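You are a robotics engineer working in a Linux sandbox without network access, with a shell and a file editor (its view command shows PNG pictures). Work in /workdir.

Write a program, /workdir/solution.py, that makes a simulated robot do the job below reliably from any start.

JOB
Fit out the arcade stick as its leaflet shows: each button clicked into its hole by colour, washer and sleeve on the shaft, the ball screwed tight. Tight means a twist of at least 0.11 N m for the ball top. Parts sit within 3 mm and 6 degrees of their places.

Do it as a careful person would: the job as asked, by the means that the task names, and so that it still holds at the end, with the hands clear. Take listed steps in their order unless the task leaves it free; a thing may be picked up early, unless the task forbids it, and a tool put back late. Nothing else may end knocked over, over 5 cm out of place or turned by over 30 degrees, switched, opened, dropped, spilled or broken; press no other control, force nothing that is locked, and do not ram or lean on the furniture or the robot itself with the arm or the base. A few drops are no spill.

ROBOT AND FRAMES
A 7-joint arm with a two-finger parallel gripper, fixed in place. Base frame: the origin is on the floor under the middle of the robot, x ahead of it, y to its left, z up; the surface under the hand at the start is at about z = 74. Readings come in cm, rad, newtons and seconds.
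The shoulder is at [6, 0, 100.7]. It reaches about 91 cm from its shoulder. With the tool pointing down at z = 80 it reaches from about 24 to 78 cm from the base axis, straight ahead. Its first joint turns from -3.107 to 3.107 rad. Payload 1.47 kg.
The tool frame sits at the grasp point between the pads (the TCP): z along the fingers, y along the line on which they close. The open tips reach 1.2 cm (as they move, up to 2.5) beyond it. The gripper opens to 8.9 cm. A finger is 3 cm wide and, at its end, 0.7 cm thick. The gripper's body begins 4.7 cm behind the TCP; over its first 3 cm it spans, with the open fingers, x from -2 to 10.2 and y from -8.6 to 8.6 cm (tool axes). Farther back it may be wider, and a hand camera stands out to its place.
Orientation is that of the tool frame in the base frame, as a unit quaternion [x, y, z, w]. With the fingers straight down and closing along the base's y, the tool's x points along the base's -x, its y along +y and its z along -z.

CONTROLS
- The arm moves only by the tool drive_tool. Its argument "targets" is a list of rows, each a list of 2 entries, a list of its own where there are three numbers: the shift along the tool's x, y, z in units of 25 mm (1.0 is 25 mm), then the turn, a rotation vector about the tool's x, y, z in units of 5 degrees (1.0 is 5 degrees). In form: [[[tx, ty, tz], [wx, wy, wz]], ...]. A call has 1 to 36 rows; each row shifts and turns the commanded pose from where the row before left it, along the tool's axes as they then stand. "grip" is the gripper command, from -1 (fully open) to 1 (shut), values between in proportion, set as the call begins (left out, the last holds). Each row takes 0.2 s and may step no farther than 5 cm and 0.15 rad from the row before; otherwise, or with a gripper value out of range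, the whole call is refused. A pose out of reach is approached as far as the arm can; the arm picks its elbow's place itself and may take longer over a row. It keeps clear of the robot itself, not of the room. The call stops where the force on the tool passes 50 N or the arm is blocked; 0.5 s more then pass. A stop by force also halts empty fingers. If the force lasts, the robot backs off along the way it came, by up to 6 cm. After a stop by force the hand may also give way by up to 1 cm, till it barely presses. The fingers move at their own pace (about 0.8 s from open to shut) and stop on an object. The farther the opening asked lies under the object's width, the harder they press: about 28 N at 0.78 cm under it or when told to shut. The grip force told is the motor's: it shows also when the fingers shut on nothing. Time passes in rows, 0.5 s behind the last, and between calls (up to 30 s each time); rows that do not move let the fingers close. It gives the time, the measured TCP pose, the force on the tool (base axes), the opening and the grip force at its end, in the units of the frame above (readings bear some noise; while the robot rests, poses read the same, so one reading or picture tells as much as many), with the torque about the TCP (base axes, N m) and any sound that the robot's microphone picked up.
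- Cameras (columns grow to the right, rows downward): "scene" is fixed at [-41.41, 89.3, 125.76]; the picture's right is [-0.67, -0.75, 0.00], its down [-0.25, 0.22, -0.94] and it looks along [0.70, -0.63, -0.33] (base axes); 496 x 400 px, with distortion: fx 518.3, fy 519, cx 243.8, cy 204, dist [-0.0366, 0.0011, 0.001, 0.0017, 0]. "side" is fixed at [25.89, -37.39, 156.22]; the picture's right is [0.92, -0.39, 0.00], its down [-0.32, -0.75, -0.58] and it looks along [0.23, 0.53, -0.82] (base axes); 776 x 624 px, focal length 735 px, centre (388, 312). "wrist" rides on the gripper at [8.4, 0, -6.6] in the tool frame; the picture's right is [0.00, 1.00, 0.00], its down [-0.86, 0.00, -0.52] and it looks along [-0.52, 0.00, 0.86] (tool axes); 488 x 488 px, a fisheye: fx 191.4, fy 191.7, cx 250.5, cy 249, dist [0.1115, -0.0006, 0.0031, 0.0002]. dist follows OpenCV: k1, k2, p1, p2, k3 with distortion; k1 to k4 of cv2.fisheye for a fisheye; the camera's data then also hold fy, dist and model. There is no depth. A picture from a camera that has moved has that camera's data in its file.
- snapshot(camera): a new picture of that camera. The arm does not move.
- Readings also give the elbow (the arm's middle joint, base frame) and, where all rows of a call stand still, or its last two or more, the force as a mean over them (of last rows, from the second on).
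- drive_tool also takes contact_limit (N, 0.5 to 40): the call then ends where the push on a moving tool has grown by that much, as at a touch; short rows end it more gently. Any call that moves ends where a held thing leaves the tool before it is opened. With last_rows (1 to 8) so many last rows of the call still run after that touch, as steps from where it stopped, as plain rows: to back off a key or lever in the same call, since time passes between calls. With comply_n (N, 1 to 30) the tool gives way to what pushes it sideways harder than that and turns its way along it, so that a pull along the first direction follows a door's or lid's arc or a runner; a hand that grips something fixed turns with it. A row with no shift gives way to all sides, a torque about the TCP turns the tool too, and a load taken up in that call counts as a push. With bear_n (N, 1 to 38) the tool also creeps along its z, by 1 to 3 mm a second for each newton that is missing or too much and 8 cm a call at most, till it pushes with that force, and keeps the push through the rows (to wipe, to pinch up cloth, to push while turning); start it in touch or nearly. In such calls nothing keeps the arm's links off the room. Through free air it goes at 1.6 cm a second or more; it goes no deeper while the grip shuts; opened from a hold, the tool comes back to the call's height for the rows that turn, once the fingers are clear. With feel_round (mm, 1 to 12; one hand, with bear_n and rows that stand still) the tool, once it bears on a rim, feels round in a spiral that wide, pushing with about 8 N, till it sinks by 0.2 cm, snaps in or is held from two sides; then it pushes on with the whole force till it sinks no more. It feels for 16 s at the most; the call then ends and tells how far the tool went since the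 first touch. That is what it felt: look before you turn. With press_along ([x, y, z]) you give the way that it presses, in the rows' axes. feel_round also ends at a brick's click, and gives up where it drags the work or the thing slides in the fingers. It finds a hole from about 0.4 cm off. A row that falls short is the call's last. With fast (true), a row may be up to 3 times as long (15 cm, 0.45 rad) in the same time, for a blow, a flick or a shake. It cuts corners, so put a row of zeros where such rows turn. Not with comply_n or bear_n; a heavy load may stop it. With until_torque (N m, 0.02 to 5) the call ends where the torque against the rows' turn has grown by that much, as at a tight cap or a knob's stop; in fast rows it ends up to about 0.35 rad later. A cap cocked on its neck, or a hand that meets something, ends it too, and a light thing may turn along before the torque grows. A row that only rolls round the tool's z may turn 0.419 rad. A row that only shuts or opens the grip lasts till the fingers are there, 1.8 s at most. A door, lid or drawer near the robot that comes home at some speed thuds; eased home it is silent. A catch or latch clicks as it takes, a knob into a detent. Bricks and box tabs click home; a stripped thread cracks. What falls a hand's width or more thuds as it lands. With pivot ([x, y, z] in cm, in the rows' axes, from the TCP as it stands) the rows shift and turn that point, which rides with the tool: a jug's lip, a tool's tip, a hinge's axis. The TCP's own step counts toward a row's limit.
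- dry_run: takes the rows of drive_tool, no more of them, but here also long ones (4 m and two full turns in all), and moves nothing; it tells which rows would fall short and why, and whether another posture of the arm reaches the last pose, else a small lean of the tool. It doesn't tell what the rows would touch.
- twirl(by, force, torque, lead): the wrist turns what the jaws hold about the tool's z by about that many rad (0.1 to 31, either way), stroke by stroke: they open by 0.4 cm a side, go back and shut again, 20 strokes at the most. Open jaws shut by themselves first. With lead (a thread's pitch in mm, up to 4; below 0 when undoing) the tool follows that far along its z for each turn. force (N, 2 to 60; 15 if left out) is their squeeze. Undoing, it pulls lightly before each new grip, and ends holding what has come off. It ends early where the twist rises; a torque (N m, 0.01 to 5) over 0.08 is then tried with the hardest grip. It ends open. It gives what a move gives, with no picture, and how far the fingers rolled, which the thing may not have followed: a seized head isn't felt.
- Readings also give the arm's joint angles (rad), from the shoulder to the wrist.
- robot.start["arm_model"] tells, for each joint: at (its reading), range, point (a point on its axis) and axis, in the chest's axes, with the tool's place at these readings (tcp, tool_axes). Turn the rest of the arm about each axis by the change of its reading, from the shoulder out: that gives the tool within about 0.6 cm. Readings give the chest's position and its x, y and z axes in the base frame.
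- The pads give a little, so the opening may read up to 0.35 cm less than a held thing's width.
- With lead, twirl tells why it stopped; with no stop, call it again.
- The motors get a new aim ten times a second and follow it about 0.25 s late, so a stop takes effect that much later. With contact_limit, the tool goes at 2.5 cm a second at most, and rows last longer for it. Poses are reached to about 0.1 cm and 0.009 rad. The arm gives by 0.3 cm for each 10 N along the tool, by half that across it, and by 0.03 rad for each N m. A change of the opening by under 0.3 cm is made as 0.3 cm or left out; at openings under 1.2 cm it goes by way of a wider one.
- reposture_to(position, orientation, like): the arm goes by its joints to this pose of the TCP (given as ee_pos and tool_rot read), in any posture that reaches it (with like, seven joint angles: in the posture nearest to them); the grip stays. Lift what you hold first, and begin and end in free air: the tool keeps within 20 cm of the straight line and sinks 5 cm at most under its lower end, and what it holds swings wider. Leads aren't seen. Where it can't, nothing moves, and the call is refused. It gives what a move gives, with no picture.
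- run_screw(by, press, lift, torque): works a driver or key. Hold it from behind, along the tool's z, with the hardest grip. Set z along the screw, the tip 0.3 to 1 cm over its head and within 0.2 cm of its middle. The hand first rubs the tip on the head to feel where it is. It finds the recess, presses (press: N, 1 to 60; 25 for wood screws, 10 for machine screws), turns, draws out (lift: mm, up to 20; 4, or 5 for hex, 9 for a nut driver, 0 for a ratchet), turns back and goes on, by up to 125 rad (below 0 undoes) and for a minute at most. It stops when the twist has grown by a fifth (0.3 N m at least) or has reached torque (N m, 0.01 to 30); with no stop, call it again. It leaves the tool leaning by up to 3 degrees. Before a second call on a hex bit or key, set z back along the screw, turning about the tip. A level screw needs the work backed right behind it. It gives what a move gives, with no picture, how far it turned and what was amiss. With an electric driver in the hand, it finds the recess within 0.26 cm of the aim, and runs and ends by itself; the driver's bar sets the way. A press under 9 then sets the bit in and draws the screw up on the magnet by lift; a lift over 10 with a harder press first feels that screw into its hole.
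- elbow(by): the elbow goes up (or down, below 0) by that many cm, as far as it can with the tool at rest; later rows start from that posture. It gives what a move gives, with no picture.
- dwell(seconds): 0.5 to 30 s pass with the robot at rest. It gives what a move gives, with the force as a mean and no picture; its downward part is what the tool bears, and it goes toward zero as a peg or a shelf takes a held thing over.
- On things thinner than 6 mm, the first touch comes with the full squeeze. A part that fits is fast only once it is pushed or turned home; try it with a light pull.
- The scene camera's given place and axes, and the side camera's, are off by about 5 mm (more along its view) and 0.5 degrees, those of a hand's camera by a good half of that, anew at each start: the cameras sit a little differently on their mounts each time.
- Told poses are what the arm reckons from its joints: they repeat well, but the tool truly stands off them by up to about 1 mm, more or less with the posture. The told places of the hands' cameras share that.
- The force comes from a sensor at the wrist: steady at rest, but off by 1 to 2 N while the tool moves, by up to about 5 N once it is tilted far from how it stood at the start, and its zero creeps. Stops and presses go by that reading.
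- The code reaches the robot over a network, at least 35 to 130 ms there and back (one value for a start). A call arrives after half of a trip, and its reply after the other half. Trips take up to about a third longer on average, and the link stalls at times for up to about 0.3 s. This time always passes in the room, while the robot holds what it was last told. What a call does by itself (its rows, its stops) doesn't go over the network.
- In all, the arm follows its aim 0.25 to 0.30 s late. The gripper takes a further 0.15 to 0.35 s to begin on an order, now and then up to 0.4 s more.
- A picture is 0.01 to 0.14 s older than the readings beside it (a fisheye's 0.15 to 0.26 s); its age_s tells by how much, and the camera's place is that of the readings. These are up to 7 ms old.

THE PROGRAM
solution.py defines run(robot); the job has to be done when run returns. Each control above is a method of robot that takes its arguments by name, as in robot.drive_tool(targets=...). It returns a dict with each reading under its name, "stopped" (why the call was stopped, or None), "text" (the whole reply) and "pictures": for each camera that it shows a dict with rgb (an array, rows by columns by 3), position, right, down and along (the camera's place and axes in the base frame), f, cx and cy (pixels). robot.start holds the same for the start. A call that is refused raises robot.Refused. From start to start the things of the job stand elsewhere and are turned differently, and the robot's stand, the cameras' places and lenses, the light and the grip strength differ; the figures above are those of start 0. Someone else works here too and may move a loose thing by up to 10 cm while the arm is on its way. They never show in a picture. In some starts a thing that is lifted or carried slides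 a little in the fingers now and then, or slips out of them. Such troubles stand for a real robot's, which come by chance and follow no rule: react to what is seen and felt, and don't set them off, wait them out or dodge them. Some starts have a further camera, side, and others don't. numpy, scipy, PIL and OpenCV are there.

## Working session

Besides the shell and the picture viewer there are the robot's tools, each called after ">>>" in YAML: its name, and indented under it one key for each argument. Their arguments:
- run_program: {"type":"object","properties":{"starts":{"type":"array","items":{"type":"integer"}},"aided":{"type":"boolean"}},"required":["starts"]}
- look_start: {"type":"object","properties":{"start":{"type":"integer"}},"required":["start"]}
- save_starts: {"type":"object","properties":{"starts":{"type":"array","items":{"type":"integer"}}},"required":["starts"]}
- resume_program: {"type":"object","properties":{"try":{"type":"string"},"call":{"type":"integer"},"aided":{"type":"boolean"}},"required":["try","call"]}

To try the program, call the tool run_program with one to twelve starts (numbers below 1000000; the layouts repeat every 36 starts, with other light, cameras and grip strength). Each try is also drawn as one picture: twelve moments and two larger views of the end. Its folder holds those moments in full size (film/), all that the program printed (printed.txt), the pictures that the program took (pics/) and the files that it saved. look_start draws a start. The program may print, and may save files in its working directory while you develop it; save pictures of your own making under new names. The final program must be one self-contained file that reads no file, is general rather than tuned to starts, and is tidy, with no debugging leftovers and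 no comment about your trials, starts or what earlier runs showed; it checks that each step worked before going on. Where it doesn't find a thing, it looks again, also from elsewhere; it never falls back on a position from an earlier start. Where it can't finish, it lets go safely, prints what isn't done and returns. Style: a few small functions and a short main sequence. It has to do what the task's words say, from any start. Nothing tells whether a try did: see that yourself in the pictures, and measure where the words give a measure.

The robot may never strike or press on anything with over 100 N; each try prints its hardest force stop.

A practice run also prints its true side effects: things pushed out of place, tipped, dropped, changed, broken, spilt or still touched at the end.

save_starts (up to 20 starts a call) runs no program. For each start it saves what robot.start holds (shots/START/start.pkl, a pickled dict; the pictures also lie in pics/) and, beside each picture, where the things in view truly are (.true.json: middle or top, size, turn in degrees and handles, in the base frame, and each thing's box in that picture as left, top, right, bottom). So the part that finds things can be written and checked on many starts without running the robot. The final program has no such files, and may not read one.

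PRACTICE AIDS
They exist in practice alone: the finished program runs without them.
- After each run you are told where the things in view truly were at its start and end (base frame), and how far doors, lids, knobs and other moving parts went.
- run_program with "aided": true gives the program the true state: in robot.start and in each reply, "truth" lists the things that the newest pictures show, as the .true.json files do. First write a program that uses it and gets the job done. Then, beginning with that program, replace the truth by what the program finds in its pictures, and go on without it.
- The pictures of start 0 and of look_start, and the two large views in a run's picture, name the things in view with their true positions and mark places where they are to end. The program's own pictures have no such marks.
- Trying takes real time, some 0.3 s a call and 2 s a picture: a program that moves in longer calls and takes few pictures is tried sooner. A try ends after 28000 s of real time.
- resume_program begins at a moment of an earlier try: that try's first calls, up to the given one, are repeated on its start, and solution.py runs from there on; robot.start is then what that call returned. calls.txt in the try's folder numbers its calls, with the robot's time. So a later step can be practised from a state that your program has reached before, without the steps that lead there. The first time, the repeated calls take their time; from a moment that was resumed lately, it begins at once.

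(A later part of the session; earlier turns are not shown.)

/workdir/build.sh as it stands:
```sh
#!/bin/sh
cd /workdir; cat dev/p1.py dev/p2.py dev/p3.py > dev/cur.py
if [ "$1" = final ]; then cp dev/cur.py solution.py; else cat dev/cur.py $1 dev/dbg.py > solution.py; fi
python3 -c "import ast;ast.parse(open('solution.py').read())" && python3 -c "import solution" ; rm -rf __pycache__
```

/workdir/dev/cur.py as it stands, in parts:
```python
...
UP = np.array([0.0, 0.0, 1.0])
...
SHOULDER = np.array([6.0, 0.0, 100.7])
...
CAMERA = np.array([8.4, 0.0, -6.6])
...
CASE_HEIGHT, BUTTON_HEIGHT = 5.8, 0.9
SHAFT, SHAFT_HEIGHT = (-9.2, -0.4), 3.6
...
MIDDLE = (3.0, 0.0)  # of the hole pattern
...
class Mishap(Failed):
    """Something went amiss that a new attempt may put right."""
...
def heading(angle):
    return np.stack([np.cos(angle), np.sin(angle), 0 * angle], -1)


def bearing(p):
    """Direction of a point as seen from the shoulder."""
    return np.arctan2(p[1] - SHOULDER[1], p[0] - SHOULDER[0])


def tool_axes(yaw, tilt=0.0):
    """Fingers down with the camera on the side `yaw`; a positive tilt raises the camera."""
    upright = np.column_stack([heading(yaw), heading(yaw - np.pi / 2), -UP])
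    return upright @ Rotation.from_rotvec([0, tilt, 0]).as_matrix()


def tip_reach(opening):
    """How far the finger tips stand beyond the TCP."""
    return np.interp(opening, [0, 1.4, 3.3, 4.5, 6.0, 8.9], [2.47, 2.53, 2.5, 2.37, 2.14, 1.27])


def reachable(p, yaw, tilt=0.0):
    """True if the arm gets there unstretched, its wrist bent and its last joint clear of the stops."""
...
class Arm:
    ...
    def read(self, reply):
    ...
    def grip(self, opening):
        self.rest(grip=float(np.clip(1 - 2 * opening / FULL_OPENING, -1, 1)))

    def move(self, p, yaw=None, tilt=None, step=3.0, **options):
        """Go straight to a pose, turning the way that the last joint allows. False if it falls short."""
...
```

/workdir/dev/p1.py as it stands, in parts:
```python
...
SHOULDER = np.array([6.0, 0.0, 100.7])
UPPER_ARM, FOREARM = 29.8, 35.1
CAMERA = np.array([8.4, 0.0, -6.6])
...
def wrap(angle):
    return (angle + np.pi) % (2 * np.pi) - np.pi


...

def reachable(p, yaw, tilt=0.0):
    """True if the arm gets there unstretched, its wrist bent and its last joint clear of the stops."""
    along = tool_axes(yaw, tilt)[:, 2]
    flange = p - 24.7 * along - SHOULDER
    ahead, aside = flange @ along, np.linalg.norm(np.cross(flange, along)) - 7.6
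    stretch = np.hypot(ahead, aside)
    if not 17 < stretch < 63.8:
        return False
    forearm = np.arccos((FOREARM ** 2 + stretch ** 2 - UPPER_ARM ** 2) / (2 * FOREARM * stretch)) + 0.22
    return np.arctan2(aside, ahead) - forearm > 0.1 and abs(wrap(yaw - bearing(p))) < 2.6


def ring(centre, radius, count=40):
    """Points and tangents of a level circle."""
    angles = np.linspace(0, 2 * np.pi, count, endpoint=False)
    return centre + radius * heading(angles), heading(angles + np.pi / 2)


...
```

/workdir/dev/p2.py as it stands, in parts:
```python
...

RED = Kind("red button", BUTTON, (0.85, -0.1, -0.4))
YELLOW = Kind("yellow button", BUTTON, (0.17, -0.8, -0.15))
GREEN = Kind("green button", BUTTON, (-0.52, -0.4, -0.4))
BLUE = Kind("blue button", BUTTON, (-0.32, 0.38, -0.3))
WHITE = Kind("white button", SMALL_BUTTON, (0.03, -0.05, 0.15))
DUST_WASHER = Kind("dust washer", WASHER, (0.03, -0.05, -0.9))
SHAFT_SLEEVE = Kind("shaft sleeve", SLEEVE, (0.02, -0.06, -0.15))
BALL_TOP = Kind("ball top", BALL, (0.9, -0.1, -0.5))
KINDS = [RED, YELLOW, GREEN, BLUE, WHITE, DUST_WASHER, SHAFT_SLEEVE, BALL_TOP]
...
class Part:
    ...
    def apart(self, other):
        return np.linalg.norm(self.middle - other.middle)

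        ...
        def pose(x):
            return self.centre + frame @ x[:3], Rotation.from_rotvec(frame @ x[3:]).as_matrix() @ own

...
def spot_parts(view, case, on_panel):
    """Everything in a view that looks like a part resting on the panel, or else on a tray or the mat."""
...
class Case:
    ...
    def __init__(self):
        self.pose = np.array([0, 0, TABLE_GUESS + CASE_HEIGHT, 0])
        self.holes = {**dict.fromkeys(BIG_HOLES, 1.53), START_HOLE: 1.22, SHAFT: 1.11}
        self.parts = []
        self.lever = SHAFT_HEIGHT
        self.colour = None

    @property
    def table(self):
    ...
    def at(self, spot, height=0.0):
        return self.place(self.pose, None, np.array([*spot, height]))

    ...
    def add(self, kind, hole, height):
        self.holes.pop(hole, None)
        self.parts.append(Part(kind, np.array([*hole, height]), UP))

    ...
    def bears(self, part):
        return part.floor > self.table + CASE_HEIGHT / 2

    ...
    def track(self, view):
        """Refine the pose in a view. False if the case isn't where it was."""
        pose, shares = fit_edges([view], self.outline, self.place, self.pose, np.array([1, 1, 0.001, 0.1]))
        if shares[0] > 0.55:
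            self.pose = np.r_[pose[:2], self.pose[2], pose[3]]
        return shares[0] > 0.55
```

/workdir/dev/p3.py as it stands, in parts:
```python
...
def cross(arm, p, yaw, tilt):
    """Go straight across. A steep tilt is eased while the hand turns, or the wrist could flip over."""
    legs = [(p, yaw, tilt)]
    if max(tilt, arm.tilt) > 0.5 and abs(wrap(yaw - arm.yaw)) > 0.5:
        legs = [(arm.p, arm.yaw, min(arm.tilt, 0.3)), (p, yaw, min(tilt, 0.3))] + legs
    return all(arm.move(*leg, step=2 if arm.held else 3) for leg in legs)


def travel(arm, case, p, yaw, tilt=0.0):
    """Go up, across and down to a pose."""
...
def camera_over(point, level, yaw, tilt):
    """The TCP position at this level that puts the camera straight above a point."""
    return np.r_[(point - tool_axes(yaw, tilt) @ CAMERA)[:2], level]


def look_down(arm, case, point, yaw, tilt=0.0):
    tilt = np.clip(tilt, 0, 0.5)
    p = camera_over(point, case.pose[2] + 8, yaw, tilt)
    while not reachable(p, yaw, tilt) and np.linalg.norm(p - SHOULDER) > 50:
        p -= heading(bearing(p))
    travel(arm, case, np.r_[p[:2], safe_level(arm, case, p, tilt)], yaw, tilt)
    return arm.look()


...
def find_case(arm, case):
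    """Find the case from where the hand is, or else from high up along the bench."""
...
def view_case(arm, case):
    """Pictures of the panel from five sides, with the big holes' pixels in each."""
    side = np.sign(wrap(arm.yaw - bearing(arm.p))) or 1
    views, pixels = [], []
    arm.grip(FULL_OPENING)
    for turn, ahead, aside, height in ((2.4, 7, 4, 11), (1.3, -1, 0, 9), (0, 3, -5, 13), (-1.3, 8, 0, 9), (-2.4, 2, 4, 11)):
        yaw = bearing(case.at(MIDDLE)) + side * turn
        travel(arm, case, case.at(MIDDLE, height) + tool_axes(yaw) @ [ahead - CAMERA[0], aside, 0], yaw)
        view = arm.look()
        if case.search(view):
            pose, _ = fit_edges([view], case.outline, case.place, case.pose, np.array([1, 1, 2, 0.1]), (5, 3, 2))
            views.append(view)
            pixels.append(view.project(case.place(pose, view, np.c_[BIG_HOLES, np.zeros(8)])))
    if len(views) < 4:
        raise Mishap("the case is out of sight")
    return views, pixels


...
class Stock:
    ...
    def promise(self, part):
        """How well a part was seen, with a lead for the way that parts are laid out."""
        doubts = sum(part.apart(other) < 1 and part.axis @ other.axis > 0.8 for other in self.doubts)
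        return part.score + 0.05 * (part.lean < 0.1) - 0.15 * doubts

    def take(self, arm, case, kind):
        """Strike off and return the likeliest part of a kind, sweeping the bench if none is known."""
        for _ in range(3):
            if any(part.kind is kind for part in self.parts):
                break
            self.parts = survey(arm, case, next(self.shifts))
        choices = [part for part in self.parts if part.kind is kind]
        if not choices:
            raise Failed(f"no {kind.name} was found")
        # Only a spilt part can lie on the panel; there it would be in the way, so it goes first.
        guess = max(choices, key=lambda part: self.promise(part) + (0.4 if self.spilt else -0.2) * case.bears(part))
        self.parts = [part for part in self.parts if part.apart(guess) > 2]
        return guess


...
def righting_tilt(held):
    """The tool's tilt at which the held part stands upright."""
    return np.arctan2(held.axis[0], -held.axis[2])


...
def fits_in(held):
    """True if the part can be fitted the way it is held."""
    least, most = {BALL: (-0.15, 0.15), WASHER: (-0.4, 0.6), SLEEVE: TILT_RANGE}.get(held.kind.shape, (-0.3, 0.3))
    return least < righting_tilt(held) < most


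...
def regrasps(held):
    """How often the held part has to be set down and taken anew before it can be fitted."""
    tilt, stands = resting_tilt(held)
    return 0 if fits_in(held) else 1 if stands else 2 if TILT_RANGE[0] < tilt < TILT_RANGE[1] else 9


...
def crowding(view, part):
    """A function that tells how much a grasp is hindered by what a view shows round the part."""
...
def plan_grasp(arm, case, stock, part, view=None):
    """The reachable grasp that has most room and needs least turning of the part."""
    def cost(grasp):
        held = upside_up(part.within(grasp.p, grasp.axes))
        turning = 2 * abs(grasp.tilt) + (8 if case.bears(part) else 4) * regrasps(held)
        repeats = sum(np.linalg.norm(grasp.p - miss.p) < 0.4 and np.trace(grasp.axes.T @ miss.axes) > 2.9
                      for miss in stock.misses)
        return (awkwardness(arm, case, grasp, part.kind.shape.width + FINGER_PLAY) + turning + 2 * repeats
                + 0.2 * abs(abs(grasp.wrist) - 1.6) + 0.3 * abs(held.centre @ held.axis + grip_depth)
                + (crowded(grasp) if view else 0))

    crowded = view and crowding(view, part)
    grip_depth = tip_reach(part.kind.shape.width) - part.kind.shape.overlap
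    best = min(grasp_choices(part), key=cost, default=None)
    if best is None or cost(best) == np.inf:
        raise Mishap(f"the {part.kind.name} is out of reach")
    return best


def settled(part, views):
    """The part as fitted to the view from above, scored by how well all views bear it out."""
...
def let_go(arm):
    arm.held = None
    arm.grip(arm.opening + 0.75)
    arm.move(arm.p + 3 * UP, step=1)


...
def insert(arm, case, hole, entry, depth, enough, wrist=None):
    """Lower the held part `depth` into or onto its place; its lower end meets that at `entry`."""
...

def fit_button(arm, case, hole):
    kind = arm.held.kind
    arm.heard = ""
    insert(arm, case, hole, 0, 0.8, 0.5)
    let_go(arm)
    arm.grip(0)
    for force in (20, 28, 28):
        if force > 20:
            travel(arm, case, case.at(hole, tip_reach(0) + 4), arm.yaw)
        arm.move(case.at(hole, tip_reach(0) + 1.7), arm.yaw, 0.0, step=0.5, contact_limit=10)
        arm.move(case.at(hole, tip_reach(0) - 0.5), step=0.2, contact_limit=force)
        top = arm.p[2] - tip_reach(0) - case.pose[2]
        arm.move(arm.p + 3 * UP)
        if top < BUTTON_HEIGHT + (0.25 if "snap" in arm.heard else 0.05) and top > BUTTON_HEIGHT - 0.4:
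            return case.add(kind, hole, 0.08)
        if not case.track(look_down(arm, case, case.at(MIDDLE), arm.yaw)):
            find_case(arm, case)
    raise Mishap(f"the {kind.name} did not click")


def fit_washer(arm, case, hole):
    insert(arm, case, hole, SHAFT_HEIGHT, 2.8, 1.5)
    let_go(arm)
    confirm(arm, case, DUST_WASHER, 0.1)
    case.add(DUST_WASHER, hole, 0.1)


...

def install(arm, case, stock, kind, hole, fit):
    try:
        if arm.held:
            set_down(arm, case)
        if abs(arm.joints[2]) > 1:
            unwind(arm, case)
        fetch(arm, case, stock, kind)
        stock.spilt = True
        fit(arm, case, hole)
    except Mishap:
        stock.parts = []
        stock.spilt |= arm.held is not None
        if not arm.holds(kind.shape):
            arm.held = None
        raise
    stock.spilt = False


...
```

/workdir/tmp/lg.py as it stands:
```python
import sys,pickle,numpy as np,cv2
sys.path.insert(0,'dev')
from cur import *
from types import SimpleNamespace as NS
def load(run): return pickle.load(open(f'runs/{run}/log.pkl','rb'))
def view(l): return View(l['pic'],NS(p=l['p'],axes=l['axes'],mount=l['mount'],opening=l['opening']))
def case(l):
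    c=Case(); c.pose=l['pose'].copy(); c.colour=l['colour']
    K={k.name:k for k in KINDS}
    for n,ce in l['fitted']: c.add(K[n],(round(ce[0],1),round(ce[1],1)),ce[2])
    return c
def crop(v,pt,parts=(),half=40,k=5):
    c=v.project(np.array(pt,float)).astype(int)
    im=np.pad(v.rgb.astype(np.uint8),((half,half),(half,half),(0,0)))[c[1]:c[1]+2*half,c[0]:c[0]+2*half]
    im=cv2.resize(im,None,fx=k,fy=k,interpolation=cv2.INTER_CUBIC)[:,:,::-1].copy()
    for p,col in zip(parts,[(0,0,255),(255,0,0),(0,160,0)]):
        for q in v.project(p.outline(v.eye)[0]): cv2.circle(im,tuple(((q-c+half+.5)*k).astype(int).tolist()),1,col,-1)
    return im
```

View /workdir/tmp/o.png

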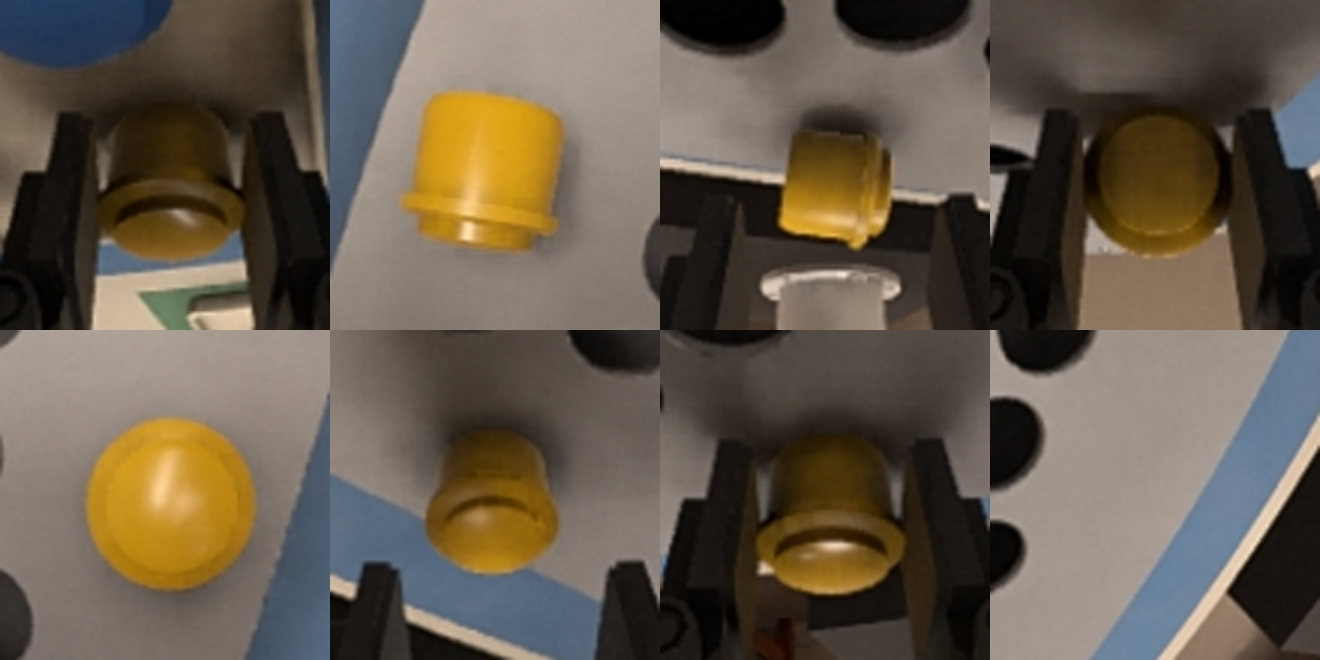

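```bash
cd /workdir && python3 - <<'EOF'
p=open('dev/p2.py').read()
for a,b in (('(0.85, -0.1, -0.4)','(0.86, -0.1, -0.4)'),('(0.17, -0.8, -0.15)','(0.17, -1.0, -0.13)'),('(-0.52, -0.4, -0.4)','(-0.6, -0.45, -0.38)'),('(-0.32, 0.38, -0.3)','(-0.36, 0.39, -0.26)'),('(0.03, -0.05, -0.9)','(0.02, -0.03, -0.7)'),('(0.9, -0.1, -0.5)','(0.97, -0.13, -0.65)')):
    assert a in p; p=p.replace(a,b)
p=p.replace('''        self.colour = None
''','''        self.colour = None
        self.next_hole = SHAFT
''')
open('dev/p2.py','w').write(p)

p=open('dev/p3.py').read()
def rep(a,b):
    global p
    assert p.count(a)==1,(p.count(a),a); p=p.replace(a,b)
rep('''def look_down(arm, case, point, yaw, tilt=0.0):
    tilt = np.clip(tilt, 0, 0.5)
    p = camera_over(point, case.pose[2] + 8, yaw, tilt)
    while not reachable(p, yaw, tilt) and np.linalg.norm(p - SHOULDER) > 50:
        p -= heading(bearing(p))
''','''def within_reach(p, yaw, tilt=0.0):
    """The position, drawn in towards the robot as far as need be."""
    while not reachable(p, yaw, tilt) and np.linalg.norm(p - SHOULDER) > 65:
        p = p - heading(bearing(p))
    return p


def look_down(arm, case, point, yaw, tilt=0.0):
    tilt = np.clip(tilt, 0, 0.5)
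    p = within_reach(camera_over(point, case.pose[2] + 8, yaw, tilt), yaw, tilt)
''')
rep('''        travel(arm, case, case.at(MIDDLE, height) + tool_axes(yaw) @ [ahead - CAMERA[0], aside, 0], yaw)
''','''        p = case.at(MIDDLE, height) + tool_axes(yaw) @ [ahead - CAMERA[0], aside, 0]
        travel(arm, case, within_reach(p, yaw), yaw)
''')
rep('''        turning = 2 * abs(grasp.tilt) + (8 if case.bears(part) else 4) * regrasps(held)
''','''        turning = 2 * abs(grasp.tilt) + (8 if case.bears(part) else 4) * regrasps(held)
        if fits_in(held) and not any(reachable(goal, bearing(goal) + turn, righting_tilt(held)) for turn in (0, 1.5, 2.4)):
            turning += 3  # a far hole is only reached with a hand that leans outward
''')
rep('''    crowded = view and crowding(view, part)
''','''    crowded, goal = view and crowding(view, part), case.at(case.next_hole, 7)
''')
rep('''def install(arm, case, stock, kind, hole, fit):
''','''def install(arm, case, stock, kind, hole, fit):
    case.next_hole = hole
''')
old=p[p.index('def fit_button('):p.index('def fit_washer(')]
new='''def press(arm, case, hole, force, yaw, tilt):
    """Push a button home with the shut fingers. Returns the height at which its top stops."""
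    def tips_at(height):
        return case.at(hole, height) - tip_reach(0) * tool_axes(yaw, tilt)[:, 2], yaw, tilt

    if np.linalg.norm(arm.p - tips_at(1.7)[0]) > 3:
        travel(arm, case, *tips_at(4))
    arm.move(*tips_at(1.7), step=0.5, contact_limit=10)
    arm.move(*tips_at(-0.5), step=0.2, contact_limit=force)
    top = arm.p[2] - tips_at(0)[0][2]
    arm.move(arm.p + 3 * UP)
    return top


def fit_button(arm, case, hole):
    kind = arm.held.kind
    arm.heard = ""
    insert(arm, case, hole, 0, 0.8, 0.5)
    let_go(arm)
    arm.grip(0)
    yaw, tilt = arm.yaw, 0.0 if reachable(case.at(hole, 7), arm.yaw) else arm.tilt
    for force in (20, 28, 28):
        top = press(arm, case, hole, force, yaw, tilt)
        if -0.4 < top - BUTTON_HEIGHT < (0.25 if "snap" in arm.heard else 0.05):
            return case.add(kind, hole, 0.08)
        if not case.track(look_down(arm, case, case.at(MIDDLE), yaw)):
            find_case(arm, case)
    raise Mishap(f"the {kind.name} did not click")


'''
p=p.replace(old,new)
old=p[p.index("        # Only a spilt part"):p.index("        self.parts = [part for part in self.parts if part.apart")]
new='''        guess = max(choices, key=lambda part: self.rank(case, part))
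'''
p=p.replace(old,new)
rep('''    def take(self, arm, case, kind):''','''    def rank(self, case, part):
        """Only a spilt part can lie on the panel; there it would be in the way, so it goes first."""
        mistaken = any(other.kind is not part.kind and other.score > part.score and other.apart(part) < 1.5
                       for other in self.parts)
        return self.promise(part) - 0.1 * mistaken + (0.4 if self.spilt else -0.2) * case.bears(part)

    def take(self, arm, case, kind):''')
open('dev/p3.py','w').write(p)
EOF
./build.sh
cat > tmp/t47.py <<'EOF'
from lg import *
import glob,re,collections
from multiprocessing import Pool
K={k.name:k for k in KINDS}
def one(d):
    L=load(d[5:]); N=open(d+'/notes.txt').read(); out=[]
    for m in re.finditer(r'inspect v(\d+) ([a-z ]+)(\[.*?\])(\[.*?\])s([\d.]+)',N):
        i=int(m[1])-1; P=Part(K[m[2]],np.array(eval(m[3])),np.array(eval(m[4])))
        if d.endswith('028_start38') and i==16: P=Part(YELLOW,np.array((55.6,-17.4,76.45)),UP)
        if d.endswith('028_start38') and i==22: P=Part(YELLOW,np.array((41.32,11.75,81.85)),UP)
        if P.lean>.1 or m[2] not in sys.argv[2].split(','): continue
        c=case(L[i]); V=[view(L[i]),view(L[i+1])]
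        R=[p for p in spot_parts(V[0],c,P.centre[2]>79) if p.apart(P)<1.7]
        good=lambda p:p.kind is P.kind and p.lean<.1
        g=[p for p in R if good(p)]; S=[settled(p,V) for p in R]
        out.append((m[2],d[5:],i,g[0].apart(P) if g else 9,g[0].score if g else 0,max([p.score for p in R if not good(p)],default=0),max([s.score for p,s in zip(R,S) if good(p)],default=0),max([s.score for p,s in zip(R,S) if not good(p)],default=0)))
    return out
R=sum(Pool(2).map(one,sorted(glob.glob(f'runs/{sys.argv[1]}*'))),[])
for k in K:
    r=[x for x in R if x[0]==k]
    if not r: continue
    a=np.array([x[3:] for x in r])
    print(k,len(r),'err',np.quantile(a[:,0],[.5,1]).round(2),'above',np.quantile(a[:,1],[0,.5]).round(2),'margin',np.quantile(a[:,1]-a[:,2],[0,.5]).round(2),'settled',np.quantile(a[:,3],[0,.5]).round(2),'margin',np.quantile(a[:,3]-a[:,4],[0,.1,.5]).round(2),r[(a[:,3]-a[:,4]).argmin()][1:3])
EOF
export OMP_NUM_THREADS=1; time python3 tmp/t47.py 028 "yellow button,white button,red button,green button,ball top,shaft sleeve,dust washer"
```

```text
red button 23 err [0.04 0.08] above [0.98 0.99] margin [0.01 0.02] settled [0.82 0.85] margin [0.09 0.11 0.13] ('028_start32', 42)
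yellow button 24 err [0.05 0.09] above [0.95 0.98] margin [0.05 0.08] settled [0.8  0.87] margin [0.14 0.19 0.28] ('028_start35', 17)
green button 22 err [0.04 0.08] above [0.98 0.98] margin [0.1  0.16] settled [0.81 0.83] margin [0.19 0.21 0.27] ('028_start31', 41)
white button 18 err [0.05 0.07] above [0.83 0.9 ] margin [0.11 0.23] settled [0.65 0.83] margin [0.11 0.19 0.3 ] ('028_start27', 44)
dust washer 10 err [0.06 0.14] above [0.77 0.88] margin [0.33 0.43] settled [0.82 0.89] margin [0.31 0.33 0.41] ('028_start32', 54)
shaft sleeve 10 err [0.03 0.08] above [0.94 0.97] margin [0.44 0.73] settled [0.7 0.8] margin [0.23 0.32 0.64] ('028_start37', 61)
ball top 10 err [0.04 0.07] above [0.98 0.99] margin [0.98 0.99] settled [0.77 0.88] margin [0.77 0.81 0.88] ('028_start30', 64)
real	1m11.415s
user	2m19.297s
sys	0m1.634s
```

```bash
cd /workdir && python3 - <<'EOF'
p=open('dev/p1.py').read()
old=p[p.index('def reachable('):p.index('def ring(')]
new='''def posture(p, yaw, tilt):
    """How far the wrist is from the shoulder, and how much it is bent, with the tool at this pose."""
    along = tool_axes(yaw, tilt)[:, 2]
    flange = p - 24.7 * along - SHOULDER
    ahead, aside = flange @ along, np.linalg.norm(np.cross(flange, along)) - 7.6
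    stretch = np.hypot(ahead, aside)
    cosine = (FOREARM ** 2 + stretch ** 2 - UPPER_ARM ** 2) / (2 * FOREARM * stretch)
    return stretch, np.arctan2(aside, ahead) - np.arccos(min(cosine, 1)) - 0.22


def reachable(p, yaw, tilt=0.0):
    """True if the arm gets there unstretched, its wrist bent and its last joint clear of the stops."""
    stretch, bend = posture(p, yaw, tilt)
    return 17 < stretch < LONGEST_STRETCH and bend > 0.1 and abs(wrap(yaw - bearing(p))) < 2.6


def within_reach(p, yaw, tilt=0.0):
    """The position, drawn in towards the robot as far as need be."""
    while posture(p, yaw, tilt)[0] > LONGEST_STRETCH:
        p = p - heading(bearing(p))
    return p


'''
p=p.replace(old,new).replace("UPPER_ARM, FOREARM = 29.8, 35.1","UPPER_ARM, FOREARM, LONGEST_STRETCH = 29.8, 35.1, 63.8")
open('dev/p1.py','w').write(p)
p=open('dev/p3.py').read()
old=p[p.index('def within_reach('):p.index('def look_down(')]
p=p.replace(old,'')
open('dev/p3.py','w').write(p)
EOF
./build.sh
```

```text
(no output)
```

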